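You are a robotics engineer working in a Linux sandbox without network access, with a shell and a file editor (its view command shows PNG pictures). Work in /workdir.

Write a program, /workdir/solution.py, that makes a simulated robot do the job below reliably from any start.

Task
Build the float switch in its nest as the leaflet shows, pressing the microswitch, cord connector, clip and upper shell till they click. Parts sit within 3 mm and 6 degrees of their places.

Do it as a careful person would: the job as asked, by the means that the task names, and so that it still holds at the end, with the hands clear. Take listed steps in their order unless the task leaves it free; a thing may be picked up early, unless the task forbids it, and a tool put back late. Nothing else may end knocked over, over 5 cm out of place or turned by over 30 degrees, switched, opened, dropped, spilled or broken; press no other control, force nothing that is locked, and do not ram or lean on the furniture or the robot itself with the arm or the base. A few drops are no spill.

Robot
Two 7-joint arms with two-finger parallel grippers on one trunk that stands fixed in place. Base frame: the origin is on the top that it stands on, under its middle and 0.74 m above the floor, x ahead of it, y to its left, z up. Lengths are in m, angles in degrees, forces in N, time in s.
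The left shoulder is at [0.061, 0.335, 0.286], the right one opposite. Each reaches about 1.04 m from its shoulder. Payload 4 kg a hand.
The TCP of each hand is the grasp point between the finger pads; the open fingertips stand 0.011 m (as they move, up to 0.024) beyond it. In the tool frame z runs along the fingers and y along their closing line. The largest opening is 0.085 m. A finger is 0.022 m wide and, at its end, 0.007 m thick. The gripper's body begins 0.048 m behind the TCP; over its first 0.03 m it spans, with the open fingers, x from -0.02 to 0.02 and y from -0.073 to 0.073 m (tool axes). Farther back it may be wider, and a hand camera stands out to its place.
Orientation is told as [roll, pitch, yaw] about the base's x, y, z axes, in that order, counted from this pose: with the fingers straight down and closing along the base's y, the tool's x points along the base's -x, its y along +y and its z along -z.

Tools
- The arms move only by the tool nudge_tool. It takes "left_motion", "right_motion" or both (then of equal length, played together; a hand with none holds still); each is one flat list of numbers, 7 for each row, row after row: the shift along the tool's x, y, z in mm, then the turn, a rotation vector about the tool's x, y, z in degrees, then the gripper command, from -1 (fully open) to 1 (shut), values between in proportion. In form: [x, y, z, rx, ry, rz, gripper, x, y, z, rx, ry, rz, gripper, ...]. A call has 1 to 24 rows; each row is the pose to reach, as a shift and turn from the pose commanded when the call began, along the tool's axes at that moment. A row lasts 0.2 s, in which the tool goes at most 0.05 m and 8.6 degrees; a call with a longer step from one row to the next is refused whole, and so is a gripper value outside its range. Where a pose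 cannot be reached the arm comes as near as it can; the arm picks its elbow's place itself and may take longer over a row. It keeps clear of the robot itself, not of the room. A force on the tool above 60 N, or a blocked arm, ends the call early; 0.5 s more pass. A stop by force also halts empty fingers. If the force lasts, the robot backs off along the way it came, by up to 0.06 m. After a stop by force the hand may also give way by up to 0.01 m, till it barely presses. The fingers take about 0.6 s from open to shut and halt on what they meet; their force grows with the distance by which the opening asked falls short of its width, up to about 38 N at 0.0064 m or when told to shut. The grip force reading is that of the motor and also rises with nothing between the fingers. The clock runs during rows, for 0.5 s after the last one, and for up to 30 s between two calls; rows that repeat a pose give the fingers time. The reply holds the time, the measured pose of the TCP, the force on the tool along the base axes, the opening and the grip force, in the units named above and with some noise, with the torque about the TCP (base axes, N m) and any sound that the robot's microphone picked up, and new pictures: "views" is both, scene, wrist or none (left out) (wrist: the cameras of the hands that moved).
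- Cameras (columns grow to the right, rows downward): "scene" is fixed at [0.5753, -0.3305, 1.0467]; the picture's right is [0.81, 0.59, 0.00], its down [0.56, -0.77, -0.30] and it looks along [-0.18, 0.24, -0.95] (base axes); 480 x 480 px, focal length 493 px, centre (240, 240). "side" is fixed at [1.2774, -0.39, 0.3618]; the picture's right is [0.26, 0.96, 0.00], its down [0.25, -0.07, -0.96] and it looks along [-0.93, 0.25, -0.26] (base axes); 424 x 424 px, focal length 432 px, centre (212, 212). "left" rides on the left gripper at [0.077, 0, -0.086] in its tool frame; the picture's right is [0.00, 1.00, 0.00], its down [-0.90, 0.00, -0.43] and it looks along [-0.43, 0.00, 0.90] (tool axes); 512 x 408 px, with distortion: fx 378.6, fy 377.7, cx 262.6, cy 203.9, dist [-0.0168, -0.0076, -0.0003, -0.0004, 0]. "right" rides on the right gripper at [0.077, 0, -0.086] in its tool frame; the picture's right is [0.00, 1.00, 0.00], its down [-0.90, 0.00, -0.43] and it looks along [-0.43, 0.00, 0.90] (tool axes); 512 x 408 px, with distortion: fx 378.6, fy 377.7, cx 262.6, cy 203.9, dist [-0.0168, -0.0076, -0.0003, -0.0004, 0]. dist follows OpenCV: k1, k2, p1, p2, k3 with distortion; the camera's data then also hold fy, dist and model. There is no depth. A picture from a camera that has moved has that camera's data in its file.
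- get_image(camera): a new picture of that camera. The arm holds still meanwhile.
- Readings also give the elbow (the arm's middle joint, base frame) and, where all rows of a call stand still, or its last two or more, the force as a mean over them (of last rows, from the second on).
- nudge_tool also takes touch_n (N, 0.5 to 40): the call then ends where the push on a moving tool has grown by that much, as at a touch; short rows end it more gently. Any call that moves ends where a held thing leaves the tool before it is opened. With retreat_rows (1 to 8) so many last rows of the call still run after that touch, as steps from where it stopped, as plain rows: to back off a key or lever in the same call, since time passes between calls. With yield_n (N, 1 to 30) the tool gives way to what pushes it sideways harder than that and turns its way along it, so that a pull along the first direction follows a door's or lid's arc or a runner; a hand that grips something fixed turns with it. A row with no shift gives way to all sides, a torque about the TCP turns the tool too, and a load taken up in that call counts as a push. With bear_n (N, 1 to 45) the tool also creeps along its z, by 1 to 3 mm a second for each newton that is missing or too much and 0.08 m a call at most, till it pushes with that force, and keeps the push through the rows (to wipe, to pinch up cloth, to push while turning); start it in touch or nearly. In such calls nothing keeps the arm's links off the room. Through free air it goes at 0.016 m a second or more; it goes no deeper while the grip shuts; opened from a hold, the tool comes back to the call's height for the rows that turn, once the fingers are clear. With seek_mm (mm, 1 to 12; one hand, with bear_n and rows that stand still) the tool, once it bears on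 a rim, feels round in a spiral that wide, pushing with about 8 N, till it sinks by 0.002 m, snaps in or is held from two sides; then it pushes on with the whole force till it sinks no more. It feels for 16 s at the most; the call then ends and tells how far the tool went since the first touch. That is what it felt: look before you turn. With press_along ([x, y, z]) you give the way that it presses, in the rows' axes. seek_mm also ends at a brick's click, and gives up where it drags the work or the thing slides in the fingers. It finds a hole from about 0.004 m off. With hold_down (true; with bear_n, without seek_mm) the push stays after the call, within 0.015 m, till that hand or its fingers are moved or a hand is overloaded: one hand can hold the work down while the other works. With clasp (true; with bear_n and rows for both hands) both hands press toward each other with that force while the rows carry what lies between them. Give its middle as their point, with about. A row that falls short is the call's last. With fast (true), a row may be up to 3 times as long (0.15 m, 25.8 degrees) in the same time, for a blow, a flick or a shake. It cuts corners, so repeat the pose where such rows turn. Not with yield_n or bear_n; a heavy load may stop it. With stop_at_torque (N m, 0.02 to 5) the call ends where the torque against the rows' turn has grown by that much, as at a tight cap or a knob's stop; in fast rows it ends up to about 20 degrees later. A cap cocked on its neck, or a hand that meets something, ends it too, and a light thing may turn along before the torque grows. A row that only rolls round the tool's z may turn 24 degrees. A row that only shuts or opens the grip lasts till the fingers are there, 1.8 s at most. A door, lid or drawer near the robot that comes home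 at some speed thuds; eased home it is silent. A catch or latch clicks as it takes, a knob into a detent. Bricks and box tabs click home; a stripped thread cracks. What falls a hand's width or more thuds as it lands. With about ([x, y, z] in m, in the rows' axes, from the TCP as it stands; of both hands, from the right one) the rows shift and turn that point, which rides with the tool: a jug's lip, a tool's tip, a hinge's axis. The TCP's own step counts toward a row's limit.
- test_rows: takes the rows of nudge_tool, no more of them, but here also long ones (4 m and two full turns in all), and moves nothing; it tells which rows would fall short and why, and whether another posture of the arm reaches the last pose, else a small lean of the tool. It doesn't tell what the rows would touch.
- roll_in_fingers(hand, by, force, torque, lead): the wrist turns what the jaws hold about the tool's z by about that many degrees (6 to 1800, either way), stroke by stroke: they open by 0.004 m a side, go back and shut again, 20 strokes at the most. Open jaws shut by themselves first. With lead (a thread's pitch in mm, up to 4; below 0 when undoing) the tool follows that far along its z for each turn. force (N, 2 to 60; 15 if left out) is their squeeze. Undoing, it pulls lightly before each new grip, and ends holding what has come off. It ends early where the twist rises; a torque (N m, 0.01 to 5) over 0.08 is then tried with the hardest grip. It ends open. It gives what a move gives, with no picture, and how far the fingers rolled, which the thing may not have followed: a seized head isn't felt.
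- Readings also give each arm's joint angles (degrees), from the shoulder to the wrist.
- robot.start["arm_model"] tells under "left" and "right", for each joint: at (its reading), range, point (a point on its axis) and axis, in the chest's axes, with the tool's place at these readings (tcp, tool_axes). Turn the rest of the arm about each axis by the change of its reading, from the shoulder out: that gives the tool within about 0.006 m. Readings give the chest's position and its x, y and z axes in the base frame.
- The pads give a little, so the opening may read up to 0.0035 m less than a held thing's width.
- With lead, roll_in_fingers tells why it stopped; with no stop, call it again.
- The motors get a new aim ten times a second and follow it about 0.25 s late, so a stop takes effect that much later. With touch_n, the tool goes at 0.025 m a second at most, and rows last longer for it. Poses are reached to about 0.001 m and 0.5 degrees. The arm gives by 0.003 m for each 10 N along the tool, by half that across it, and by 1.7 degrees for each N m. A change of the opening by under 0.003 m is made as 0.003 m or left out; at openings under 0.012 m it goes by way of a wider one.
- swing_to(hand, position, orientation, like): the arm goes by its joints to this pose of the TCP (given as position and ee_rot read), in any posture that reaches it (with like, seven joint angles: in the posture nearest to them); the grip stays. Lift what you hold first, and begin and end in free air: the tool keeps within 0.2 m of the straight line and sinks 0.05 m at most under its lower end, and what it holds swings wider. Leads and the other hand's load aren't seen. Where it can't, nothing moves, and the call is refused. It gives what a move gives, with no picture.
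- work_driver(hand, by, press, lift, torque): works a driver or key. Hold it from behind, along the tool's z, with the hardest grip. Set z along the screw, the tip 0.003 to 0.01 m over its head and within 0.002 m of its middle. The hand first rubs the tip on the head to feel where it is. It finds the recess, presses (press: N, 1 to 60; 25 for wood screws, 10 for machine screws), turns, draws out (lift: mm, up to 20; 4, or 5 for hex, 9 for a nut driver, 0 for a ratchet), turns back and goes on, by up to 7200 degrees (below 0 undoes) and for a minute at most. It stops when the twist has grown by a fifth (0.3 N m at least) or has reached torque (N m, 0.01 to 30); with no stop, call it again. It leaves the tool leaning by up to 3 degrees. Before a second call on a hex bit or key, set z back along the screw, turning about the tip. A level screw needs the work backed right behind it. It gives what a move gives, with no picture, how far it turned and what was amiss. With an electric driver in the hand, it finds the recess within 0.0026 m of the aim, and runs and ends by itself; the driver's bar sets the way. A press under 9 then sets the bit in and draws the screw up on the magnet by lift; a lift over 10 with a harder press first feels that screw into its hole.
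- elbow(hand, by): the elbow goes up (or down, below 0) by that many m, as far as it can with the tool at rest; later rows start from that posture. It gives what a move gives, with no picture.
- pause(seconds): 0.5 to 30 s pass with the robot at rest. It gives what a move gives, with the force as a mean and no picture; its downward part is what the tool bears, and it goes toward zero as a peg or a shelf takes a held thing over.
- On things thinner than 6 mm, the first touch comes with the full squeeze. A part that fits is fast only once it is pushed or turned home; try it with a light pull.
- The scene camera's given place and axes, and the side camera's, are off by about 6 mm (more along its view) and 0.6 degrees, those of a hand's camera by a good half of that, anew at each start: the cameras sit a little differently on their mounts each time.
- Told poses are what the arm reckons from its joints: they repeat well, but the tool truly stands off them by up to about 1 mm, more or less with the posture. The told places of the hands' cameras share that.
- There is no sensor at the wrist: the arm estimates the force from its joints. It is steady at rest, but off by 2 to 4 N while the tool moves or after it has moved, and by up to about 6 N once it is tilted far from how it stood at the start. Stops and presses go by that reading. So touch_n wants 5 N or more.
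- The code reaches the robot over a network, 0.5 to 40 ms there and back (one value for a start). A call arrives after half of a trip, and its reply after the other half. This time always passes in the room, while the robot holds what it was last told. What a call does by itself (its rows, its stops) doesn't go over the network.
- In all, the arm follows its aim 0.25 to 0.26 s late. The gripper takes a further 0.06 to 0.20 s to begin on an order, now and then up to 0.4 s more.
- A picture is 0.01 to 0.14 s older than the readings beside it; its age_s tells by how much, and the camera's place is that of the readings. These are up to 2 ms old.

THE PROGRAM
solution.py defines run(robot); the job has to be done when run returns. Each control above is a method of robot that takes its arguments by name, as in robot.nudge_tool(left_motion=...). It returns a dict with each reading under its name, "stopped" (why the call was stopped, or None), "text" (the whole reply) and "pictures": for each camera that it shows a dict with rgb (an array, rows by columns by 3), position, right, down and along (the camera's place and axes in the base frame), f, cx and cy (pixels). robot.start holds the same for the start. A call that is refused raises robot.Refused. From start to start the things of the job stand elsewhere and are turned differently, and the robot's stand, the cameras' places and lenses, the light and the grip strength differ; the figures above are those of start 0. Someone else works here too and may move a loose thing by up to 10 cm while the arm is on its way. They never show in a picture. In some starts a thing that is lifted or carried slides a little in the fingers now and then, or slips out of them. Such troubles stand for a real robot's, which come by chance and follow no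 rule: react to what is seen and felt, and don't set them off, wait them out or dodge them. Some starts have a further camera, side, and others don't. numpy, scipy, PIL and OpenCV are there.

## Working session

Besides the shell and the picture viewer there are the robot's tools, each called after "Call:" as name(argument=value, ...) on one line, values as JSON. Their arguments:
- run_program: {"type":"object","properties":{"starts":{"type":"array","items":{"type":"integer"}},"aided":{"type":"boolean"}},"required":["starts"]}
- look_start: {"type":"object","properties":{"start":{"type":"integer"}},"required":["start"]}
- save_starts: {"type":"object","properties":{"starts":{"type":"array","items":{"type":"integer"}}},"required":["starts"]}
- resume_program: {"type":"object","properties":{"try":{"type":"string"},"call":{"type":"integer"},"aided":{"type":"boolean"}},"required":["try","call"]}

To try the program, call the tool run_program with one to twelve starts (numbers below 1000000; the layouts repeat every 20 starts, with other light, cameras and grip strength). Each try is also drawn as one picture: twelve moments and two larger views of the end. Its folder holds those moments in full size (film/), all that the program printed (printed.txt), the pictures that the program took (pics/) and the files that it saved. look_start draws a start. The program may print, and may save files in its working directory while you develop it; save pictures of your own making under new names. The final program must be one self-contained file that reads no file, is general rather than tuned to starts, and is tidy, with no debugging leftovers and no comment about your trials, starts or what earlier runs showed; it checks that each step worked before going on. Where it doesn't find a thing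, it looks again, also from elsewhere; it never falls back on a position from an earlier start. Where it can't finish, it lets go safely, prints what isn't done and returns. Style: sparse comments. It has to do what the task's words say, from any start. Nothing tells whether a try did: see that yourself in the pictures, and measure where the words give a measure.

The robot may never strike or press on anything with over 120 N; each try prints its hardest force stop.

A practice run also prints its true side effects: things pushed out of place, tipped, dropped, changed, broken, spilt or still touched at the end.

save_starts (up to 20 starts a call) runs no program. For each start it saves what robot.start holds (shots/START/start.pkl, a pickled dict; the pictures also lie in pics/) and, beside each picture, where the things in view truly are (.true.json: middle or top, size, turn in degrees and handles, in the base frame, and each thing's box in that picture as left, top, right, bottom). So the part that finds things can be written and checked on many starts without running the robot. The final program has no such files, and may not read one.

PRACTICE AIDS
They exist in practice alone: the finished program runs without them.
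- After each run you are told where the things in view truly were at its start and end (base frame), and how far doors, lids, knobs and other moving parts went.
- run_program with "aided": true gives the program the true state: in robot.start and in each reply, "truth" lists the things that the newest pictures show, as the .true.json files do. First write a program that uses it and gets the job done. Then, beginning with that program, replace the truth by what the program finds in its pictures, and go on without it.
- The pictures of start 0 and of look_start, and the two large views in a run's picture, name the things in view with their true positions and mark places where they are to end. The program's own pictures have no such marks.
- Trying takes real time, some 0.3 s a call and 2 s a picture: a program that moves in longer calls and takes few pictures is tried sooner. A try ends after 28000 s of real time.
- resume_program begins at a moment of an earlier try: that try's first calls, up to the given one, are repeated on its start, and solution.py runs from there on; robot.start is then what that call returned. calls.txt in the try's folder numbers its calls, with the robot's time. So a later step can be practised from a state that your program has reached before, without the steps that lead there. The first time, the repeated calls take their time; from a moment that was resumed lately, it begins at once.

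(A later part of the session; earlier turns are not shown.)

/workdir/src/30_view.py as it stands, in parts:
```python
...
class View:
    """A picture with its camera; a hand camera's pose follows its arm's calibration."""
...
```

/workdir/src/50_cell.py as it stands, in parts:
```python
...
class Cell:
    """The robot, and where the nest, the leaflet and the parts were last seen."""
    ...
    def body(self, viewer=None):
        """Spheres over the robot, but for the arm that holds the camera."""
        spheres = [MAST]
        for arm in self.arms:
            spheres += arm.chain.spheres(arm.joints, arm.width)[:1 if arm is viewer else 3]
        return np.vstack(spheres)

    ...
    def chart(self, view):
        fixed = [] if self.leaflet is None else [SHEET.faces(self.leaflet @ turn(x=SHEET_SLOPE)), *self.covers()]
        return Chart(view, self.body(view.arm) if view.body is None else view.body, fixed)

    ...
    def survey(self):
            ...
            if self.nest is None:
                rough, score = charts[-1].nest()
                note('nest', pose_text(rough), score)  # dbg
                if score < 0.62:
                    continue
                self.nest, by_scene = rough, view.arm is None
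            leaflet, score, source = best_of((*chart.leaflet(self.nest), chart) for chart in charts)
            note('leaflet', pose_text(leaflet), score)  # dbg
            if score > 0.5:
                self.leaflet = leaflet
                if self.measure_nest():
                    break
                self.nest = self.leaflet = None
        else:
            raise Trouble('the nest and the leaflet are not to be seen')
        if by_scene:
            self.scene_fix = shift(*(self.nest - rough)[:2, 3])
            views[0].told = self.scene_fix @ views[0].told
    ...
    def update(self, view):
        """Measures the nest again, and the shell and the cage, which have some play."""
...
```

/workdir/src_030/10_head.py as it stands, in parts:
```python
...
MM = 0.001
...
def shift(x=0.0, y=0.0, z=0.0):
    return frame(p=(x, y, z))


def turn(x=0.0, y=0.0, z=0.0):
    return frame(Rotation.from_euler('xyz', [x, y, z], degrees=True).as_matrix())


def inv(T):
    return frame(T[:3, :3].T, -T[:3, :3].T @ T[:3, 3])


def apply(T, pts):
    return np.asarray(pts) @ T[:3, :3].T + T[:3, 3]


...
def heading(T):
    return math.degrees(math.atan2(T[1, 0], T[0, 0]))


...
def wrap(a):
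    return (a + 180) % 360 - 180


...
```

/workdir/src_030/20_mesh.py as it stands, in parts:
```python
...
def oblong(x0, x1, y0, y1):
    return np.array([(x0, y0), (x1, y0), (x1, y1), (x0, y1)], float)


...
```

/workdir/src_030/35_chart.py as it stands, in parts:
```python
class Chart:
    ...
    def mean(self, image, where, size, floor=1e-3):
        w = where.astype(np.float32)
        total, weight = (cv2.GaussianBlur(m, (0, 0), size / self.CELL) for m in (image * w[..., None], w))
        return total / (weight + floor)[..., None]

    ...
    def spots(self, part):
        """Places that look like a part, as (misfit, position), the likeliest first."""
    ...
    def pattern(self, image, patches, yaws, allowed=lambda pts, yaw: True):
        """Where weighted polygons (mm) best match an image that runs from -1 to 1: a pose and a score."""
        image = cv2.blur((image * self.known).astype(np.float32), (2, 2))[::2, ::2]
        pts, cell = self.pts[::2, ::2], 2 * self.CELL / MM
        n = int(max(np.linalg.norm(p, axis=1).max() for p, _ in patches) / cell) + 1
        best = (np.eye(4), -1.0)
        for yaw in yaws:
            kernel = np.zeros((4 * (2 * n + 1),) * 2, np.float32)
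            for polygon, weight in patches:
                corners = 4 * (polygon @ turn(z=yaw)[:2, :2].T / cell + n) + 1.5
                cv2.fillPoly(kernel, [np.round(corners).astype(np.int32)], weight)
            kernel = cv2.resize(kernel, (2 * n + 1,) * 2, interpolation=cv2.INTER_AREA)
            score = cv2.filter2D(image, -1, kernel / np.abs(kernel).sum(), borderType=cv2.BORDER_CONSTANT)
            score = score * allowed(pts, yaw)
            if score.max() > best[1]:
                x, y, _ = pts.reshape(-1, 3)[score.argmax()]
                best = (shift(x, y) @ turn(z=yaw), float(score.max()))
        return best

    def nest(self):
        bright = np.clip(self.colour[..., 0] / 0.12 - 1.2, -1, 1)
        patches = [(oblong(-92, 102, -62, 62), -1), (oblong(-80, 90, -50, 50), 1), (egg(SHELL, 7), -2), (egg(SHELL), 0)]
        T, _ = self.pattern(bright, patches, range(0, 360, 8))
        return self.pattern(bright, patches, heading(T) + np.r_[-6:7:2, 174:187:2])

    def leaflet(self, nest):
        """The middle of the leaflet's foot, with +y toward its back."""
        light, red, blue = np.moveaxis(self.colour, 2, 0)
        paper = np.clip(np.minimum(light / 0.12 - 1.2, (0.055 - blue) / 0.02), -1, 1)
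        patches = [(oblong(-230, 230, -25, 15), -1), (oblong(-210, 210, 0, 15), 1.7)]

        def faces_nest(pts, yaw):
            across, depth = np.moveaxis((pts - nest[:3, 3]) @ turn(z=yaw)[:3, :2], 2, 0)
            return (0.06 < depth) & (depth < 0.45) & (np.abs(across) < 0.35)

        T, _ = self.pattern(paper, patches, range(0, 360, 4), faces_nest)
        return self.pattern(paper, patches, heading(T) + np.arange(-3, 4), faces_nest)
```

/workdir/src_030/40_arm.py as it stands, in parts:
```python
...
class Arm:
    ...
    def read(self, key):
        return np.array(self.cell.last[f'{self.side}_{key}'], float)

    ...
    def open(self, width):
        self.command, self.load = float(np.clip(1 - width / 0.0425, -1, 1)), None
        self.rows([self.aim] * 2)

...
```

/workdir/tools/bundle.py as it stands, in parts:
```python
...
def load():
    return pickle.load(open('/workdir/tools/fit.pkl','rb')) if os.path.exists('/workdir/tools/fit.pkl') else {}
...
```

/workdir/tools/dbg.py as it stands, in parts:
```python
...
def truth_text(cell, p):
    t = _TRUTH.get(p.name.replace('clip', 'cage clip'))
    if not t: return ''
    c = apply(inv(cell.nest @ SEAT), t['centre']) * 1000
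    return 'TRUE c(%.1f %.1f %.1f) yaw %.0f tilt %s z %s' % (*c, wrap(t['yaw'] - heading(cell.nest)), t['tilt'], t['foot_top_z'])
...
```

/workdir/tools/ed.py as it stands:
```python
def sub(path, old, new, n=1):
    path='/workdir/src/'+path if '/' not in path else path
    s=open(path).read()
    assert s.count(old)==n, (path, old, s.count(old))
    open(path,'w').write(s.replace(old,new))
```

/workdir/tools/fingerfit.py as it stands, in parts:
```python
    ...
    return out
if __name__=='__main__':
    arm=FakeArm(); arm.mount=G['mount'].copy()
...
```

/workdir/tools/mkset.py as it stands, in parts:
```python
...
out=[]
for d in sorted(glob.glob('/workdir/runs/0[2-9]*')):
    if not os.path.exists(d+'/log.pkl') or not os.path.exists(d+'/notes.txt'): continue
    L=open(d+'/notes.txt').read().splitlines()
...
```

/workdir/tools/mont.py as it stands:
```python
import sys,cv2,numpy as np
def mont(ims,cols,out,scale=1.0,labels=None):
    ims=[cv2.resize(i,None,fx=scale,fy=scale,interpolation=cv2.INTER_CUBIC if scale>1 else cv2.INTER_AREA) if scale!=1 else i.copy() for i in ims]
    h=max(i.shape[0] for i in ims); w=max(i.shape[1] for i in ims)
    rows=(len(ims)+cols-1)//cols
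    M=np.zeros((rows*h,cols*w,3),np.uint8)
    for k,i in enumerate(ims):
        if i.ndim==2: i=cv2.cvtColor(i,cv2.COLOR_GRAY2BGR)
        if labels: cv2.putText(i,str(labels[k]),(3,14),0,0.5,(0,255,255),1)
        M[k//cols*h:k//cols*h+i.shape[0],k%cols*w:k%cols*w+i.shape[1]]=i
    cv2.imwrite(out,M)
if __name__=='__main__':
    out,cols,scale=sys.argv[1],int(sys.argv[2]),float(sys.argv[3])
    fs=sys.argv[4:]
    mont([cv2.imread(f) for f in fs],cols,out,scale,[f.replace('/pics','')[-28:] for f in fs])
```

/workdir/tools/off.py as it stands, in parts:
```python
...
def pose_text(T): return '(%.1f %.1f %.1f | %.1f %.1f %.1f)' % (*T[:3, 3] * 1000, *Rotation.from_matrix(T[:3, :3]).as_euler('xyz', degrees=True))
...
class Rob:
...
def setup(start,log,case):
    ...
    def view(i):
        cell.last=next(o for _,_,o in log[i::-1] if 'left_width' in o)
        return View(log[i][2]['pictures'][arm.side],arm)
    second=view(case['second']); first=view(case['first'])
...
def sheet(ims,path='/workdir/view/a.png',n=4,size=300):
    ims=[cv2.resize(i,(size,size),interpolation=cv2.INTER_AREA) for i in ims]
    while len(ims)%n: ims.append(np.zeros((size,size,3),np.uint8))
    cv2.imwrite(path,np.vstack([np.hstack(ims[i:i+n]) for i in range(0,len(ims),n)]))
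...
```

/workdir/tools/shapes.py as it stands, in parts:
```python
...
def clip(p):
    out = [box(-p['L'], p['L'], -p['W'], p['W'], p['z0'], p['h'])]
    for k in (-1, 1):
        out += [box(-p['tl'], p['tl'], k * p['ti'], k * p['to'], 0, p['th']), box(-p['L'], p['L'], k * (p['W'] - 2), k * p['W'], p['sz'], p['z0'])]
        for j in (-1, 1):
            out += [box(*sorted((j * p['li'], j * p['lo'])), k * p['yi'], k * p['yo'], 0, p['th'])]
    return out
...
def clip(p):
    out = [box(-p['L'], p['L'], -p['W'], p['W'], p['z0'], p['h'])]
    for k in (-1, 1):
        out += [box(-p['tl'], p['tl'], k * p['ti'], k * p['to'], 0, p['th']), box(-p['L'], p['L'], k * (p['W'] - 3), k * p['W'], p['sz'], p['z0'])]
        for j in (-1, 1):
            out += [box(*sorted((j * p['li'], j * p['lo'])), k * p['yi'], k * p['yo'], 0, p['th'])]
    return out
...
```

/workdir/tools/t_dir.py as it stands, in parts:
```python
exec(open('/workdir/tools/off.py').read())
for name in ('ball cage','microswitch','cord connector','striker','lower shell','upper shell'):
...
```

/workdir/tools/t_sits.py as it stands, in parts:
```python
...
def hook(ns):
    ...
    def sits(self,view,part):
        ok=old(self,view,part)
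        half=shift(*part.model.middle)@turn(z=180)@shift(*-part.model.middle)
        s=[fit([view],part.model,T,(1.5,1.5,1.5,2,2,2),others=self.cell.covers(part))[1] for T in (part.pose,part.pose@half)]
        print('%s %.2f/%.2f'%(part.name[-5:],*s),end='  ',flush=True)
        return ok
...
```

```bash
cd /workdir; cat > tools/t_survey.py <<'EOF'
exec(open('/workdir/tools/off.py').read())
import json
NESTS={}
for d in sorted(glob.glob('/workdir/runs/0[2-9]*')):
    if os.path.exists(d+'/notes.txt'):
        l=[l for l in open(d+'/notes.txt') if l.startswith('nest (') and '[' in l]
        if l:
            v=[float(x) for x in l[-1].replace('(',' ').replace(')',' ').replace('|',' ').split()[1:7]]
            NESTS[int(d.split('start')[1])%20]=shift(v[0]*MM,v[1]*MM)@turn(z=v[5])
def shots():
    for s in sorted(int(x) for x in os.listdir('/workdir/shots')):
        start=pickle.load(open('/workdir/shots/%d/start.pkl'%s,'rb'))
        truth={}
        for f in glob.glob('/workdir/shots/%d/pics/*.true.json'%s): truth.update({t['name'].replace('cage clip','clip'):t for t in json.load(open(f))['things']})
        r=Rob(); r.start=start; r.log=[]; cell=Cell(r)
        v=View(start['pictures']['scene']); v.body=cell.body()
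        yield s,cell,v,truth
if __name__=='__main__':
  for s,cell,v,truth in shots():
    ch=cell.chart(v); T,sc=ch.nest(); N=NESTS[s%20]
    dn=np.linalg.norm((T-N)[:3,3])/MM; an=abs(wrap(heading(T)-heading(N)))
    t=truth['leaflet']; Lt=shift(*t['centre'][:2])@turn(z=t['yaw'])@shift(0,-0.103)
    out=[]
    light,red,blue=np.moveaxis(ch.colour,2,0)
    for thr in (0.055,0.075,0.09,1):
        paper=np.clip(np.minimum(light/0.12-1.2,(thr-blue)/0.02),-1,1)
        patches=[(oblong(-230,230,-25,15),-1),(oblong(-210,210,0,15),1.7)]
        def faces(pts,yaw):
            across,depth=np.moveaxis((pts-N[:3,3])@turn(z=yaw)[:3,:2],2,0)
            return (0.06<depth)&(depth<0.45)&(np.abs(across)<0.35)
        near=lambda pts,yaw:(abs(wrap(yaw-t['yaw']))<7)&(abs((pts-Lt[:3,3])@Lt[:3,1])<0.025)
        a=ch.pattern(paper,patches,t['yaw']+np.arange(-4,5,2),lambda p,y:faces(p,y)&near(p,y))
        b=ch.pattern(paper,patches,range(0,360,6),lambda p,y:faces(p,y)&~(abs(wrap(y-t['yaw']))<15)|faces(p,y)&(abs((p-Lt[:3,3])@Lt[:3,1])>0.04))
        out.append('%.2f/%.2f'%(a[1],b[1]))
    print(s,'nest %.2f %3.0f %3.0f'%(sc,dn,an),'leaf',*out,'off',(apply(inv(Lt),a[0][:3,3])[:2]/MM).round(),flush=True)
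EOF
timeout 570 python3 tools/t_survey.py
```

```text
0 nest 0.88   6   0 leaf 0.84/0.48 0.93/0.48 0.93/0.48 0.93/0.48 off [-11.  13.]
1 nest 0.84   8   0 leaf 0.66/0.31 0.94/0.37 0.95/0.37 0.95/0.36 off [-8.  9.]
2 nest 0.82  20   2 leaf 0.72/0.38 0.81/0.47 0.81/0.71 0.81/0.76 off [ 7. 24.]
3 nest 0.86  10   0 leaf 0.93/0.37 0.94/0.37 0.94/0.37 0.94/0.37 off [ 2. 15.]
4 nest 0.86  14   0 leaf 0.60/0.42 0.79/0.42 0.80/0.42 0.80/0.42 off [10. -7.]
5 nest 0.53   7   1 leaf 0.81/0.33 0.92/0.53 0.92/0.64 0.92/0.69 off [-2. 12.]
6 nest 0.90  10   0 leaf 0.84/0.39 0.96/0.72 0.96/0.83 0.96/0.84 off [ 7. 13.]
7 nest 0.83   7   0 leaf 0.70/0.45 0.95/0.45 0.96/0.45 0.96/0.54 off [-8. 10.]
8 nest 0.87   3   0 leaf 0.61/0.38 0.81/0.47 0.81/0.47 0.81/0.47 off [-0.  8.]
9 nest 0.89   5   2 leaf 0.61/0.48 0.79/0.48 0.79/0.57 0.79/0.59 off [4. 8.]
10 nest 0.86  14   0 leaf 0.90/0.36 0.94/0.68 0.94/0.83 0.94/0.85 off [  3. -10.]
11 nest 0.84  19   0 leaf 0.91/0.33 0.97/0.66 0.97/0.81 0.97/0.82 off [-16.  -3.]
12 nest 0.87  12   0 leaf 0.69/0.43 0.75/0.57 0.75/0.83 0.75/0.88 off [-15.  -5.]
13 nest 0.83  10   0 leaf 0.63/0.37 0.94/0.37 0.96/0.41 0.96/0.42 off [4. 8.]
14 nest 0.85   8   0 leaf 0.66/0.34 0.91/0.63 0.95/0.80 0.95/0.83 off [5. 3.]
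15 nest 0.84   3   1 leaf 0.83/0.42 0.95/0.48 0.95/0.61 0.95/0.65 off [-0.  6.]
17 nest 0.84  16   0 leaf 0.54/0.46 0.60/0.50 0.60/0.51 0.60/0.51 off [29. -7.]
18 nest 0.80   6   0 leaf 0.64/0.36 0.71/0.45 0.71/0.66 0.71/0.69 off [-1.  7.]
19 nest 0.88  15   0 leaf 0.60/0.44 0.81/0.44 0.82/0.44 0.82/0.44 off [15. -2.]
1000 nest 0.89   4   0 leaf 0.41/0.42 0.49/0.43 0.49/0.44 0.49/0.44 off [-18.   3.]
1001 nest 0.83   9   0 leaf 0.67/0.37 0.89/0.34 0.91/0.64 0.91/0.90 off [11.  8.]
1002 nest 0.84  11   0 leaf 0.88/0.44 0.90/0.44 0.90/0.62 0.90/0.68 off [ 3. -8.]
1003 nest 0.71  10   0 leaf 0.42/0.41 0.75/0.41 0.85/0.41 0.86/0.41 off [14. 13.]
1004 nest 0.87  15   0 leaf 0.32/0.36 0.63/0.63 0.80/0.69 0.80/0.69 off [ 2. 22.]
1005 nest 0.82  11   1 leaf 0.41/0.39 0.48/0.39 0.48/0.39 0.48/0.39 off [11. -3.]
1006 nest 0.85  12   0 leaf 0.76/0.33 0.94/0.44 0.94/0.73 0.94/0.87 off [13. -0.]
1007 nest 0.84   3   0 leaf 0.67/0.34 0.79/0.50 0.79/0.67 0.79/0.71 off [-8.  6.]
1008 nest 0.89  11   0 leaf 0.77/0.40 0.91/0.42 0.91/0.43 0.91/0.43 off [ 1. 14.]
1009 nest 0.86   3   0 leaf 0.76/0.41 0.78/0.64 0.78/0.73 0.78/0.73 off [-0.  8.]
1010 nest 0.87   1   0 leaf 0.81/0.33 0.93/0.64 0.93/0.79 0.93/0.80 off [4. 4.]
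1011 nest 0.89  13   0 leaf 0.89/0.46 0.93/0.65 0.93/0.73 0.93/0.73 off [-4. -5.]
1012 nest 0.81  14   0 leaf 0.50/0.44 0.76/0.61 0.77/0.81 0.77/0.86 off [-6. -8.]
1013 nest 0.82  15   0 leaf 0.15/0.47 0.15/0.47 0.15/0.67 0.15/0.76 off [12. -5.]
1014 nest 0.37 348 176 leaf 0.79/0.31 0.81/0.61 0.81/0.77 0.81/0.78 off [-14.  -1.]
1015 nest 0.85   8   1 leaf 0.62/0.45 0.83/0.45 0.83/0.45 0.84/0.45 off [ 8. 12.]
1017 nest 0.88  16   0 leaf 0.41/0.40 0.46/0.55 0.46/0.72 0.46/0.75 off [ 0. 23.]
1018 nest 0.87  14   0 leaf 0.57/0.46 0.69/0.46 0.69/0.71 0.69/0.76 off [-14.  14.]
1019 nest 0.85  14   0 leaf 0.86/0.31 0.89/0.64 0.89/0.82 0.89/0.90 off [ -2. -10.]
1020 nest 0.65   8   0 leaf 0.61/0.26 0.87/0.47 0.89/0.73 0.89/0.81 off [0. 7.]
1021 nest 0.87  10   0 leaf 0.82/0.41 0.91/0.48 0.91/0.61 0.91/0.62 off [ 7. -1.]
1022 nest 0.87   6   0 leaf 0.81/0.42 0.95/0.42 0.95/0.46 0.95/0.47 off [-4. 10.]
1023 nest 0.82   6   0 leaf 0.80/0.48 0.92/0.73 0.92/0.75 0.92/0.75 off [-7. -0.]
1024 nest 0.86   8   0 leaf 0.73/0.39 0.92/0.47 0.93/0.55 0.93/0.56 off [ 4. 13.]
1025 nest 0.83   7   1 leaf 0.73/0.38 0.85/0.40 0.85/0.39 0.85/0.38 off [-0.  1.]
1026 nest 0.89  14   0 leaf 0.88/0.44 0.96/0.60 0.96/0.71 0.96/0.76 off [-0. -8.]
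1027 nest 0.81   7   2 leaf 0.80/0.36 0.92/0.59 0.92/0.69 0.92/0.74 off [10.  5.]
1028 nest 0.71  12   2 leaf 0.72/0.48 0.73/0.68 0.73/0.71 0.73/0.73 off [84. -0.]
1029 nest 0.82  18   0 leaf 0.67/0.48 0.92/0.48 0.93/0.48 0.93/0.48 off [17. -5.]
1030 nest 0.86   9   2 leaf 0.69/0.37 0.76/0.40 0.76/0.42 0.76/0.44 off [ 5. -1.]
1031 nest 0.88  12   0 leaf 0.79/0.42 0.84/0.54 0.84/0.65 0.84/0.65 off [-9. 10.]
1032 nest 0.86   7   0 leaf 0.62/0.39 0.76/0.49 0.76/0.69 0.76/0.85 off [-7. 14.]
1033 nest 0.51   3   2 leaf 0.54/0.39 0.73/0.45 0.76/0.69 0.76/0.81 off [5. 6.]
1034 nest 0.83   9   0 leaf 0.56/0.30 0.57/0.57 0.57/0.61 0.57/0.61 off [ 3. 15.]
1035 nest 0.86  11   1 leaf 0.35/0.38 0.43/0.38 0.44/0.38 0.44/0.38 off [-6. 17.]
1037 nest 0.88   1   0 leaf 0.78/0.44 0.81/0.65 0.81/0.69 0.81/0.69 off [3. 6.]
1038 nest 0.88   5   2 leaf 0.66/0.41 0.92/0.40 0.95/0.50 0.95/0.50 off [6. 5.]
1039 nest 0.85  16   2 leaf 0.78/0.45 0.95/0.44 0.96/0.58 0.96/0.60 off [13.  4.]
1040 nest 0.85   2   2 leaf 0.63/0.44 0.77/0.64 0.77/0.81 0.77/0.81 off [2. 5.]
1041 nest 0.88  17   0 leaf 0.59/0.42 0.91/0.72 0.94/0.81 0.94/0.82 off [ -5. -17.]
1042 nest 0.86   9   0 leaf 0.60/0.46 0.78/0.46 0.79/0.46 0.79/0.46 off [ 6. -1.]
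1043 nest 0.84  16   0 leaf 0.91/0.47 0.95/0.69 0.95/0.77 0.95/0.77 off [-15.   3.]
1044 nest 0.86   7   0 leaf 0.51/0.48 0.75/0.59 0.79/0.78 0.79/0.80 off [4. 6.]
1045 nest 0.86   7   1 leaf 0.53/0.45 0.54/0.45 0.54/0.45 0.54/0.47 off [ 3. 13.]
1046 nest 0.84   7   0 leaf 0.58/0.32 0.91/0.48 0.94/0.74 0.94/0.85 off [7. 2.]
1047 nest 0.89   7   0 leaf 0.80/0.45 0.80/0.59 0.80/0.65 0.80/0.66 off [-65.  13.]
1048 nest 0.83   7   0 leaf 0.75/0.34 0.79/0.35 0.79/0.50 0.79/0.58 off [ 1. -6.]
1049 nest 0.87   7   0 leaf 0.73/0.49 0.78/0.58 0.78/0.67 0.78/0.67 off [-5.  2.]
1050 nest 0.87  18   0 leaf 0.71/0.39 0.76/0.39 0.76/0.39 0.76/0.41 off [-15.  14.]
1051 nest 0.87  13   0 leaf 0.72/0.48 0.87/0.48 0.87/0.60 0.87/0.66 off [-12.  -5.]
1052 nest 0.88   2   0 leaf 0.87/0.45 0.87/0.73 0.87/0.91 0.87/0.91 off [-1.  8.]
1053 nest 0.86   8   0 leaf 0.15/0.39 0.16/0.46 0.16/0.68 0.15/0.73 off [-14. -12.]
1054 nest 0.86   9   0 leaf 0.73/0.44 0.77/0.44 0.77/0.49 0.77/0.50 off [ 9. -3.]
1055 nest 0.84   4   1 leaf 0.50/0.32 0.74/0.41 0.78/0.51 0.79/0.53 off [-4.  8.]
1057 nest 0.85  10   0 leaf 0.63/0.46 0.79/0.47 0.80/0.48 0.80/0.48 off [ 8. -4.]
1058 nest 0.88  10   0 leaf 0.45/0.40 0.56/0.48 0.56/0.60 0.56/0.66 off [ 3. 12.]
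1059 nest 0.85  15   0 leaf 0.74/0.44 0.80/0.60 0.80/0.68 0.80/0.69 off [-12.  18.]
1060 nest 0.90  16   0 leaf 0.83/0.35 0.95/0.46 0.95/0.59 0.95/0.63 off [-12.   2.]
1061 nest 0.89  10   0 leaf 0.76/0.38 0.91/0.57 0.92/0.64 0.92/0.65 off [ 8. 10.]
1062 nest 0.84   4   0 leaf 0.80/0.31 0.93/0.35 0.93/0.37 0.93/0.37 off [5. 0.]
1063 nest 0.85   9   0 leaf 0.67/0.39 0.90/0.60 0.91/0.72 0.91/0.72 off [-11.  -2.]
1064 nest 0.87   6   0 leaf 0.74/0.43 0.93/0.43 0.93/0.57 0.93/0.58 off [-7.  1.]
1065 nest 0.87   5   1 leaf 0.74/0.45 0.93/0.52 0.94/0.65 0.94/0.69 off [ 0. 10.]
1066 nest 0.88   7   2 leaf 0.42/0.44 0.81/0.57 0.91/0.72 0.92/0.73 off [15. -2.]
1067 nest 0.89   4   0 leaf 0.76/0.46 0.83/0.46 0.83/0.70 0.83/0.75 off [23.  5.]
1068 nest 0.90   2   0 leaf 0.89/0.42 0.90/0.42 0.90/0.42 0.90/0.42 off [4. 6.]
1069 nest 0.88  15   0 leaf 0.82/0.48 0.84/0.48 0.84/0.48 0.84/0.48 off [-24.  20.]
1070 nest 0.42 281 178 leaf 0.76/0.32 0.86/0.63 0.86/0.70 0.86/0.70 off [-5. -8.]
1071 nest 0.83  12   2 leaf 0.76/0.31 0.93/0.50 0.93/0.70 0.93/0.75 off [10. 16.]
1072 nest 0.84  20   0 leaf 0.44/0.47 0.77/0.48 0.80/0.74 0.80/0.85 off [ 5. 25.]
1073 nest 0.53  23   0 leaf 0.79/0.42 0.94/0.42 0.94/0.42 0.94/0.42 off [ 23. -11.]
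1074 nest 0.83  10   0 leaf 0.68/0.48 0.77/0.57 0.77/0.69 0.77/0.69 off [-2. -3.]
1075 nest 0.81   7   1 leaf 0.88/0.43 0.94/0.49 0.94/0.64 0.94/0.65 off [-1. -1.]
1077 nest 0.83  10   0 leaf 0.63/0.43 0.90/0.36 0.93/0.60 0.93/0.71 off [-1. -4.]
1078 nest 0.87  13   2 leaf 0.54/0.40 0.78/0.44 0.78/0.53 0.78/0.53 off [15.  7.]
1079 nest 0.87  10   0 leaf 0.81/0.44 0.82/0.65 0.82/0.68 0.82/0.69 off [ 4. 15.]
1080 nest 0.80   8   0 leaf 0.56/0.40 0.77/0.58 0.79/0.72 0.79/0.72 off [-3.  7.]
1081 nest 0.82   3   0 leaf 0.56/0.35 0.87/0.35 0.89/0.37 0.89/0.37 off [4. 1.]
1082 nest 0.48  11   2 leaf 0.85/0.41 0.85/0.46 0.85/0.63 0.85/0.64 off [-6. 17.]
1083 nest 0.84  17   0 leaf 0.87/0.51 0.96/0.72 0.96/0.76 0.96/0.76 off [-0. 21.]
1084 nest 0.90  16   0 leaf 0.71/0.48 0.80/0.70 0.80/0.73 0.80/0.73 off [ 7. 20.]
1085 nest 0.81   8   1 leaf 0.48/0.44 0.51/0.45 0.51/0.66 0.51/0.68 off [-5.  4.]
1086 nest 0.89   7   0 leaf 0.90/0.42 0.95/0.58 0.95/0.76 0.95/0.79 off [-5.  6.]
1087 nest 0.84   6   2 leaf 0.78/0.41 0.85/0.54 0.85/0.62 0.85/0.62 off [-7. 10.]
1088 nest 0.85  22   0 leaf 0.41/0.40 0.58/0.41 0.61/0.41 0.61/0.44 off [13. 13.]
1089 nest 0.87   9   2 leaf 0.67/0.46 0.78/0.54 0.79/0.64 0.79/0.66 off [-12.   8.]
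1090 nest 0.85  14   0 leaf 0.77/0.36 0.87/0.63 0.87/0.82 0.87/0.84 off [8. 9.]
1091 nest 0.81   3   0 leaf 0.78/0.41 0.91/0.47 0.91/0.52 0.91/0.53 off [7. 3.]
1092 nest 0.87   7   0 leaf 0.68/0.42 0.82/0.59 0.82/0.79 0.82/0.82 off [-20.  10.]
1093 nest 0.83   5   0 leaf 0.88/0.47 0.92/0.47 0.92/0.47 0.92/0.47 off [1. 3.]
1094 nest 0.90  12   0 leaf 0.85/0.33 0.85/0.46 0.85/0.75 0.85/0.84 off [10. -7.]
1095 nest 0.85   4   1 leaf 0.63/0.47 0.83/0.47 0.83/0.47 0.83/0.47 off [3. 6.]
1097 nest 0.83  13   0 leaf 0.80/0.43 0.94/0.43 0.94/0.43 0.94/0.44 off [-14.  -5.]
1098 nest 0.85  19   0 leaf 0.57/0.42 0.66/0.49 0.66/0.62 0.66/0.64 off [-2. 25.]
1099 nest 0.84   9   0 leaf 0.75/0.30 0.91/0.61 0.91/0.79 0.91/0.85 off [ 5. -2.]
1100 nest 0.84  15   0 leaf 0.65/0.47 0.87/0.47 0.87/0.57 0.87/0.59 off [-14.  -1.]
1101 nest 0.83   2   0 leaf 0.92/0.46 0.94/0.46 0.94/0.46 0.94/0.46 off [-4. -2.]
1102 nest 0.82   8   2 leaf 0.95/0.39 0.96/0.39 0.96/0.45 0.96/0.46 off [-3.  9.]
1103 nest 0.74  11   0 leaf 0.64/0.45 0.89/0.45 0.92/0.45 0.93/0.45 off [ 9. -3.]
1104 nest 0.82   3   2 leaf 0.77/0.35 0.91/0.39 0.91/0.51 0.91/0.53 off [2. 8.]/workdir/tools/t_survey.py:33: DeprecationWarning: Bitwise inversion '~' on bool is deprecated and will be removed in Python 3.16. This returns the bitwise inversion of the underlying int object and is usually not what you expect from negating a bool. Use the 'not' operator for boolean negation or ~int(x) if you really want the bitwise inversion of the underlying int.
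  b=ch.pattern(paper,patches,range(0,360,6),lambda p,y:faces(p,y)&~(abs(wrap(y-t['yaw']))<15)|faces(p,y)&(abs((p-Lt[:3,3])@Lt[:3,1])>0.04))
```

```bash
cd /workdir; cat > tools/t_leaf2.py <<'EOF'
__name__='x'
exec(open('/workdir/tools/t_survey.py').read())
ims=[]; R=[]
for s,cell,v,truth in shots():
    if sys.argv[1:] and str(s) not in sys.argv: continue
    ch=cell.chart(v); N=NESTS[s%20]
    t=truth['leaflet']; Lt=shift(*t['centre'][:2])@turn(z=t['yaw'])@shift(0,-0.103)
    out=[]
    light,red,blue=np.moveaxis(ch.colour,2,0)
    closed=cv2.morphologyEx(light,cv2.MORPH_CLOSE,np.ones((5,5)))
    marks=np.clip((closed-light)/0.1-0.5,0,1)*(closed>0.25)
    dens=ch.mean(marks[...,None],ch.known&(closed>0.25),0.025)[...,0]
    for thr,d in ((0.075,0.04),(0.085,0.04),(0.085,0.08),(1,0.08)):
        paper=np.clip(np.min([light/0.12-1.2,(thr-blue)/0.02,2*dens/d-1],axis=0),-1,1)
        patches=[(oblong(-230,230,-25,15),-1),(oblong(-210,210,0,15),1.7)]
        def faces(pts,yaw):
            across,depth=np.moveaxis((pts-N[:3,3])@turn(z=yaw)[:3,:2],2,0)
            return (0.06<depth)&(depth<0.45)&(np.abs(across)<0.35)
        near=lambda pts,yaw:(abs(wrap(yaw-t['yaw']))<7)&(abs((pts-Lt[:3,3])@Lt[:3,1])<0.025)
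        a=ch.pattern(paper,patches,t['yaw']+np.arange(-4,5,2),lambda p,y:faces(p,y)&near(p,y))
        b=ch.pattern(paper,patches,range(0,360,6),lambda p,y:faces(p,y)&((abs(wrap(y-t['yaw']))>15)|(abs((p-Lt[:3,3])@Lt[:3,1])>0.04)))
        out+=[a[1],b[1]]
    R.append([s]+out)
    if sys.argv[1:]:
        g=lambda x:cv2.cvtColor(np.clip(x*255,0,255).astype(np.uint8),cv2.COLOR_GRAY2BGR)
        ims+=[v.rgb[...,::-1].astype(np.uint8),g(marks*ch.known),g(dens*4*ch.known),g((paper*ch.known+1)/2)]
        print(s,np.round(out,2),pose_text(b[0]))
R=np.array(R)
if ims: sheet(ims,n=4,size=330)
else:
    for k in range(1,R.shape[1],2):
        print('true low',[(int(r[0]),round(r[k],2)) for r in R[np.argsort(R[:,k])[:12]]],np.median(R[:,k])); print('false high',[(int(r[0]),round(r[k+1],2)) for r in R[np.argsort(-R[:,k+1])[:8]]])
EOF
timeout 570 python3 tools/t_leaf2.py | sed 's/np.float64//g'; python3 tools/t_leaf2.py 1013 1052 1000
```

```text
Traceback (most recent call last):
  File "/workdir/tools/t_leaf2.py", line 12, in <module>
    dens=ch.mean(marks[...,None],ch.known&(closed>0.25),0.025)[...,0]
         ~~~~~~~^^^^^^^^^^^^^^^^^^^^^^^^^^^^^^^^^^^^^^^^^^^^^^
  File "src", line 685, in mean
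ValueError: operands could not be broadcast together with shapes (716,648) (716,648,1) 
Traceback (most recent call last):
  File "/workdir/tools/t_leaf2.py", line 12, in <module>
    dens=ch.mean(marks[...,None],ch.known&(closed>0.25),0.025)[...,0]
         ~~~~~~~^^^^^^^^^^^^^^^^^^^^^^^^^^^^^^^^^^^^^^^^^^^^^^
  File "src", line 685, in mean
ValueError: operands could not be broadcast together with shapes (721,675) (721,675,1) 
```

View /workdir/view/a.png

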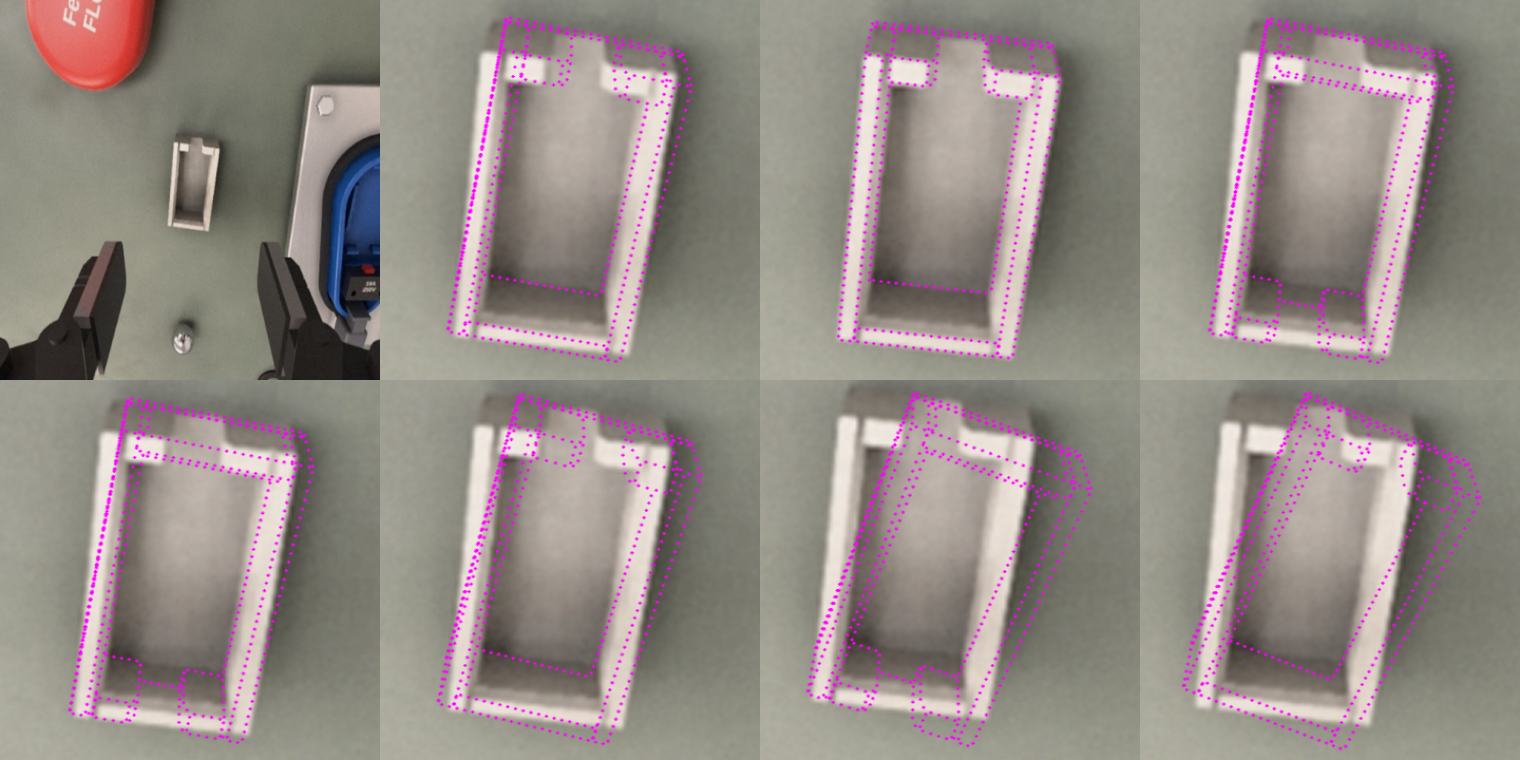

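```bash
cd /workdir; sed -i 's/ch.mean(marks\[...,None\],/ch.mean(np.dstack([marks]*3),/' tools/t_leaf2.py; timeout 500 python3 tools/t_leaf2.py | sed 's/np.float64//g'; python3 tools/t_leaf2.py 1013 1052 1000
```

```text
true low [(1013, (0.15)), (1053, (0.16)), (1035, (0.43)), (1017, (0.46)), (1005, (0.48)), (1000, (0.49)), (1085, (0.51)), (1045, (0.54)), (1058, (0.56)), (1034, (0.57)), (1088, (0.58)), (17, (0.6))] 0.8474206924438477
false high [(0, (0.49)), (1049, (0.49)), (9, (0.49)), (1051, (0.49)), (1023, (0.48)), (1029, (0.48)), (1069, (0.48)), (1074, (0.48))]
true low [(1013, (0.15)), (1053, (0.16)), (1035, (0.44)), (1017, (0.46)), (1005, (0.48)), (1000, (0.49)), (1085, (0.51)), (1045, (0.54)), (1058, (0.56)), (1034, (0.57)), (17, (0.6)), (1088, (0.61))] 0.848781168460846
false high [(0, (0.49)), (1049, (0.49)), (9, (0.49)), (1051, (0.49)), (1023, (0.48)), (1029, (0.48)), (1069, (0.48)), (1074, (0.48))]
true low [(1013, (0.15)), (1053, (0.16)), (1035, (0.44)), (1017, (0.46)), (1005, (0.48)), (1000, (0.49)), (1085, (0.51)), (1045, (0.54)), (1058, (0.56)), (1034, (0.57)), (17, (0.6)), (1088, (0.61))] 0.8340935111045837
false high [(0, (0.49)), (1049, (0.49)), (9, (0.49)), (1051, (0.49)), (1023, (0.48)), (1029, (0.48)), (1069, (0.48)), (1044, (0.48))]
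true low [(1013, (0.15)), (1053, (0.15)), (1035, (0.44)), (1017, (0.46)), (1005, (0.48)), (1000, (0.49)), (1085, (0.51)), (1045, (0.54)), (1058, (0.56)), (1034, (0.57)), (17, (0.6)), (1088, (0.61))] 0.8355421423912048
false high [(0, (0.49)), (1049, (0.49)), (9, (0.49)), (1051, (0.49)), (1023, (0.48)), (1029, (0.48)), (1069, (0.48)), (1044, (0.48))]
1000 [0.49 0.42 0.49 0.42 0.49 0.42 0.49 0.42] (946.0 60.0 0.0 | 0.0 0.0 -42.0)
1013 [0.15 0.47 0.15 0.47 0.15 0.47 0.15 0.47] (67.3 196.0 0.0 | 0.0 0.0 36.0)
1052 [0.87 0.45 0.87 0.45 0.87 0.45 0.87 0.45] (378.0 -372.0 0.0 | 0.0 0.0 180.0)
```

View /workdir/view/a.png

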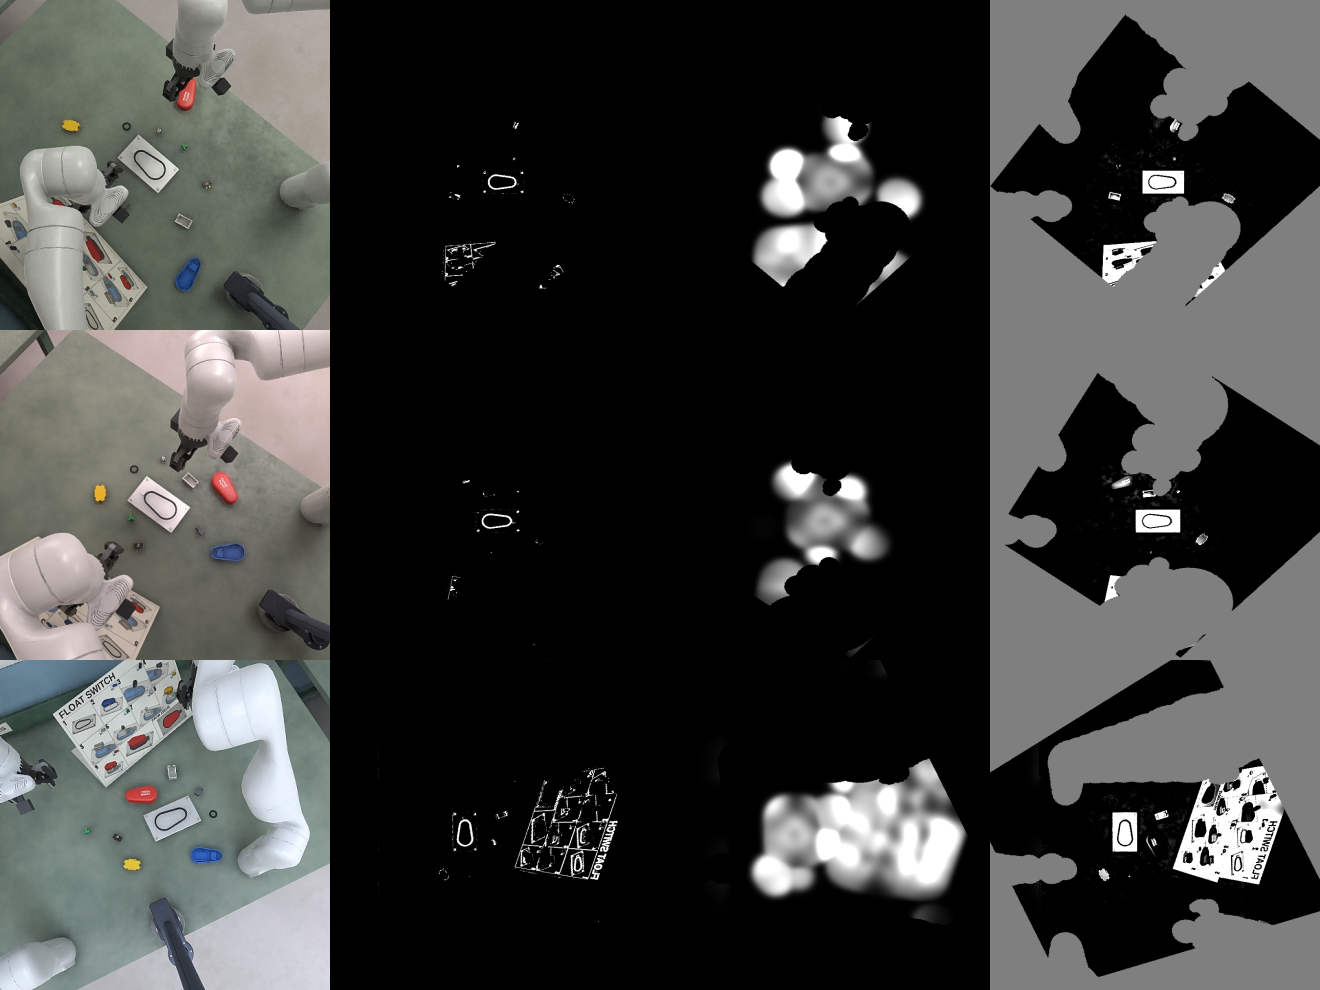

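```bash
cd /workdir; cat > /tmp/e.py <<'EOF'
exec(open('tools/ed.py').read())
sub('src/35_chart.py','''        """The middle of the leaflet's foot, with +y toward its back."""
        light, red, blue = np.moveaxis(self.colour, 2, 0)
        paper = np.clip(np.minimum(light / 0.12 - 1.2, (0.055 - blue) / 0.02), -1, 1)
''','''        """The middle of the leaflet's foot, with +y toward its back. Paper is bright and has dark marks on it."""
        blank = cv2.morphologyEx(self.colour, cv2.MORPH_CLOSE, np.ones((5, 5)))
        marks = self.mean(np.clip((blank - self.colour) / 0.1 - 0.5, 0, 1), self.known & (blank[..., 0] > 0.25), 0.025)
        paper = np.clip(np.minimum(self.colour / 0.12 - 0.2, marks / 0.025)[..., 0], 0, 2)
''')
sub('src/35_chart.py','best match an image that runs from -1 to 1: a pose','best match an image: a pose')
sub('src/50_cell.py','''            if score > 0.5:
                self.leaflet = leaflet''','''            if score > 0.7 - 0.05 * len(views):
                self.leaflet = leaflet''')
EOF
python3 /tmp/e.py; cat > tools/t_leaf3.py <<'EOF'
__name__='x'
exec(open('/workdir/tools/t_survey.py').read())
LT={}
def show(tag,s,ch):
    L,sc=ch.leaflet(NESTS[s%20]); o=inv(LT[s%20])@L
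    return (tag,round(sc,2),*(o[:2,3]/MM).round().astype(int).tolist(),round(heading(o)))
R=[]
for s,cell,v,truth in shots():
    t=truth['leaflet']; LT[s%20]=shift(*t['centre'][:2])@turn(z=t['yaw'])@shift(0,-0.103)
    if s>=1000 or 1: R.append(show(s,s,cell.chart(v)))
R.sort(key=lambda r:r[1]); print(R[:25]); print('bad',[r for r in R if abs(r[2])>30 or abs(r[3])>25 or abs(r[4])>4])
R=[]
for d in sorted(glob.glob('/workdir/runs/0[23]*')):
    if not os.path.exists(d+'/log.pkl'): continue
    s=int(d.split('start')[1]); start,log=pickle.load(open(d+'/log.pkl','rb'))
    r=Rob(); r.start=start; r.log=[]; cell=Cell(r)
    for i,(k,a,o) in enumerate(log[:45 if s==40 else 10]):
        if k=='get_image' and (a['camera']=='scene' or s==40):
            cell.last=next((o for _,_,o in log[i::-1] if 'left_width' in o),start)
            arm=next((x for x in cell.arms if x.side==a['camera']),None)
            R.append(show(d[14:]+a['camera'][0],s,cell.chart(View(o['pictures'][a['camera']],arm))))
R.sort(key=lambda r:r[1]); print(R[:30]); print('bad',[r for r in R if abs(r[2])>30 or abs(r[3])>25 or abs(r[4])>4])
EOF
timeout 570 python3 tools/t_leaf3.py
```

```text
[(1053, 0.14, -58, -98, -35), (1013, 0.19, -168, 33, 98), (1005, 0.4, 2, -1, -1), (1035, 0.4, -9, 14, 1), (1034, 0.43, 3, 15, 1), (1017, 0.47, -1, 176, 57), (1000, 0.48, -18, 3, 0), (1085, 0.49, 15, 4, 0), (1045, 0.53, 103, 13, 0), (1088, 0.55, -24, 12, -1), (1058, 0.57, -49, 14, 1), (1018, 0.58, -10, 14, 0), (1055, 0.61, -4, 8, 0), (17, 0.64, 20, -4, -2), (1098, 0.65, -30, 28, 0), (18, 0.67, -1, 7, 1), (1050, 0.68, -11, 18, -1), (1078, 0.68, 15, 7, 0), (1012, 0.7, -6, -8, -1), (1040, 0.7, -7, 8, 0), (1051, 0.7, -8, -5, 0), (1089, 0.71, -12, 8, 1), (9, 0.72, 4, 8, 0), (1030, 0.72, 5, -1, -1), (1044, 0.72, 4, 6, 0)]
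bad [(1053, 0.14, -58, -98, -35), (1013, 0.19, -168, 33, 98), (1017, 0.47, -1, 176, 57), (1045, 0.53, 103, 13, 0), (1058, 0.57, -49, 14, 1), (1098, 0.65, -30, 28, 0), (1072, 0.72, -24, 26, 0), (1028, 0.74, 84, 0, 0), (12, 0.75, -95, -4, 0), (1032, 0.77, -74, 15, 0), (1033, 0.79, 33, 7, 0), (1047, 0.79, -65, 13, -1), (1092, 0.84, -45, 9, 0), (1020, 0.88, -32, 8, 0)]
[('030_start40r', 0.1, -140, -193, 144), ('030_start40r', 0.14, -24, -401, 85), ('030_start40r', 0.15, 110, -393, -90), ('030_start40r', 0.15, 110, -393, -90), ('030_start40r', 0.15, 110, -393, -90), ('030_start40r', 0.15, 110, -393, -90), ('030_start40r', 0.15, 110, -393, -90), ('030_start40l', 0.26, 189, 4, 0), ('030_start40l', 0.31, 113, 0, 0), ('030_start40l', 0.31, 113, 0, 0), ('030_start40l', 0.31, 113, 0, 0), ('030_start40l', 0.31, 113, 0, 0), ('030_start40l', 0.31, 113, 0, 0), ('030_start40l', 0.37, -69, 1, 0), ('030_start40r', 0.51, -55, -3, 0), ('025_start23s', 0.84, 21, 8, 0), ('028_start25s', 0.86, -8, 6, 0), ('025_start21s', 0.87, 14, 3, -1), ('026_start21s', 0.87, 14, 3, -1), ('030_start35s', 0.87, -5, 28, 0), ('020_start9s', 0.88, 4, 8, 0), ('030_start43s', 0.89, 4, 14, 0), ('020_start5s', 0.9, -7, 11, -1), ('028_start26s', 0.9, 12, 3, 0), ('030_start37s', 0.9, -1, -1, 0), ('030_start38s', 0.9, 1, 24, 1), ('030_start41s', 0.9, 0, -1, 0), ('030_start42s', 0.9, 3, 4, 1), ('020_start7s', 0.91, -4, 10, 1), ('021_start10s', 0.91, 3, -9, 0)]
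bad [('030_start40r', 0.1, -140, -193, 144), ('030_start40r', 0.14, -24, -401, 85), ('030_start40r', 0.15, 110, -393, -90), ('030_start40r', 0.15, 110, -393, -90), ('030_start40r', 0.15, 110, -393, -90), ('030_start40r', 0.15, 110, -393, -90), ('030_start40r', 0.15, 110, -393, -90), ('030_start40l', 0.26, 189, 4, 0), ('030_start40l', 0.31, 113, 0, 0), ('030_start40l', 0.31, 113, 0, 0), ('030_start40l', 0.31, 113, 0, 0), ('030_start40l', 0.31, 113, 0, 0), ('030_start40l', 0.31, 113, 0, 0), ('030_start40l', 0.37, -69, 1, 0), ('030_start40r', 0.51, -55, -3, 0), ('030_start35s', 0.87, -5, 28, 0)]
```

```bash
cd /workdir; cat > tools/t_spots.py <<'EOF'
__name__='x'
exec(open('/workdir/tools/t_survey.py').read())
R=collections.defaultdict(list)
for s,cell,v,truth in shots():
    t=truth['leaflet']; cell.leaflet=shift(*t['centre'][:2])@turn(z=t['yaw'])@shift(0,-0.1); cell.nest=NESTS[s%20]
    ch=cell.chart(v); T,sc=ch.nest()
    if sc<0.62: continue
    v.told=shift(*(cell.nest-T)[:2,3])@v.told; ch=cell.chart(v)
    for p in cell.parts:
        if p.name not in truth: continue
        c=np.array(truth[p.name]['centre']); d=np.linalg.norm(ch.pts[...,:2]-c[:2],axis=2)
        near=d<p.radius+0.015
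        if not near.any() or ch.known[near].mean()<0.98 or near.sum()<0.9*np.pi*((p.radius+0.015)/0.002)**2: continue
        sp=ch.spots(p); k=[i for i,(m,q) in enumerate(sp) if np.linalg.norm((q-c)[:2])<0.02]
        R[p.name].append((s,round(sp[k[0]][0],1) if k else 99,k[0] if k else -1,round(min([m for i,(m,q) in enumerate(sp) if i not in k]+[50]),1)))
for n,r in R.items():
    print(n,len(r),'worst',sorted(r,key=lambda x:-x[1])[:5],'\n     rank',[x for x in r if x[2]!=0],'\n     false',sorted(x[3] for x in r)[:6])
EOF
timeout 570 python3 tools/t_spots.py; grep -h "^recognise" runs/0[23]*/notes.txt | awk '{for(i=1;i<=NF;i++) if($i ~ /^0\.[0-9]+$/){s=$i;break}; n=$2; if($3 !~ /^[0-9]/) n=n"_"$3; if(s>0.5) print n,$NF}' | sort -k1,1 -k2,2gr | awk '{c[$1]++; if(c[$1]<=5) a[$1]=a[$1]" "$2} END{for(k in a) print k,c[k],a[k]}'
```

```text
clip 42  137.7) 129.7) 107.1) 62.0) 60.7)
ball_cage 67  inf 173.8) 173.8) 173.2) 77.2)
microswitch 52  129.4) 127.1) 108.7) 31.7) 7.269
steel_ball 25  3.487 3.487 2.5) 2.237 2.176
striker 61  107.6) 88.9) 77.7) 61.0) 49.8)
upper_shell 71  157.4) 109.6) 70.3) 3.567 2.922
lower_shell 44  125.7) 38.9) 22.2) 2.431 2.431
cord_connector 46  169.6) 164.0) 163.6) 116.6) 3.376
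```

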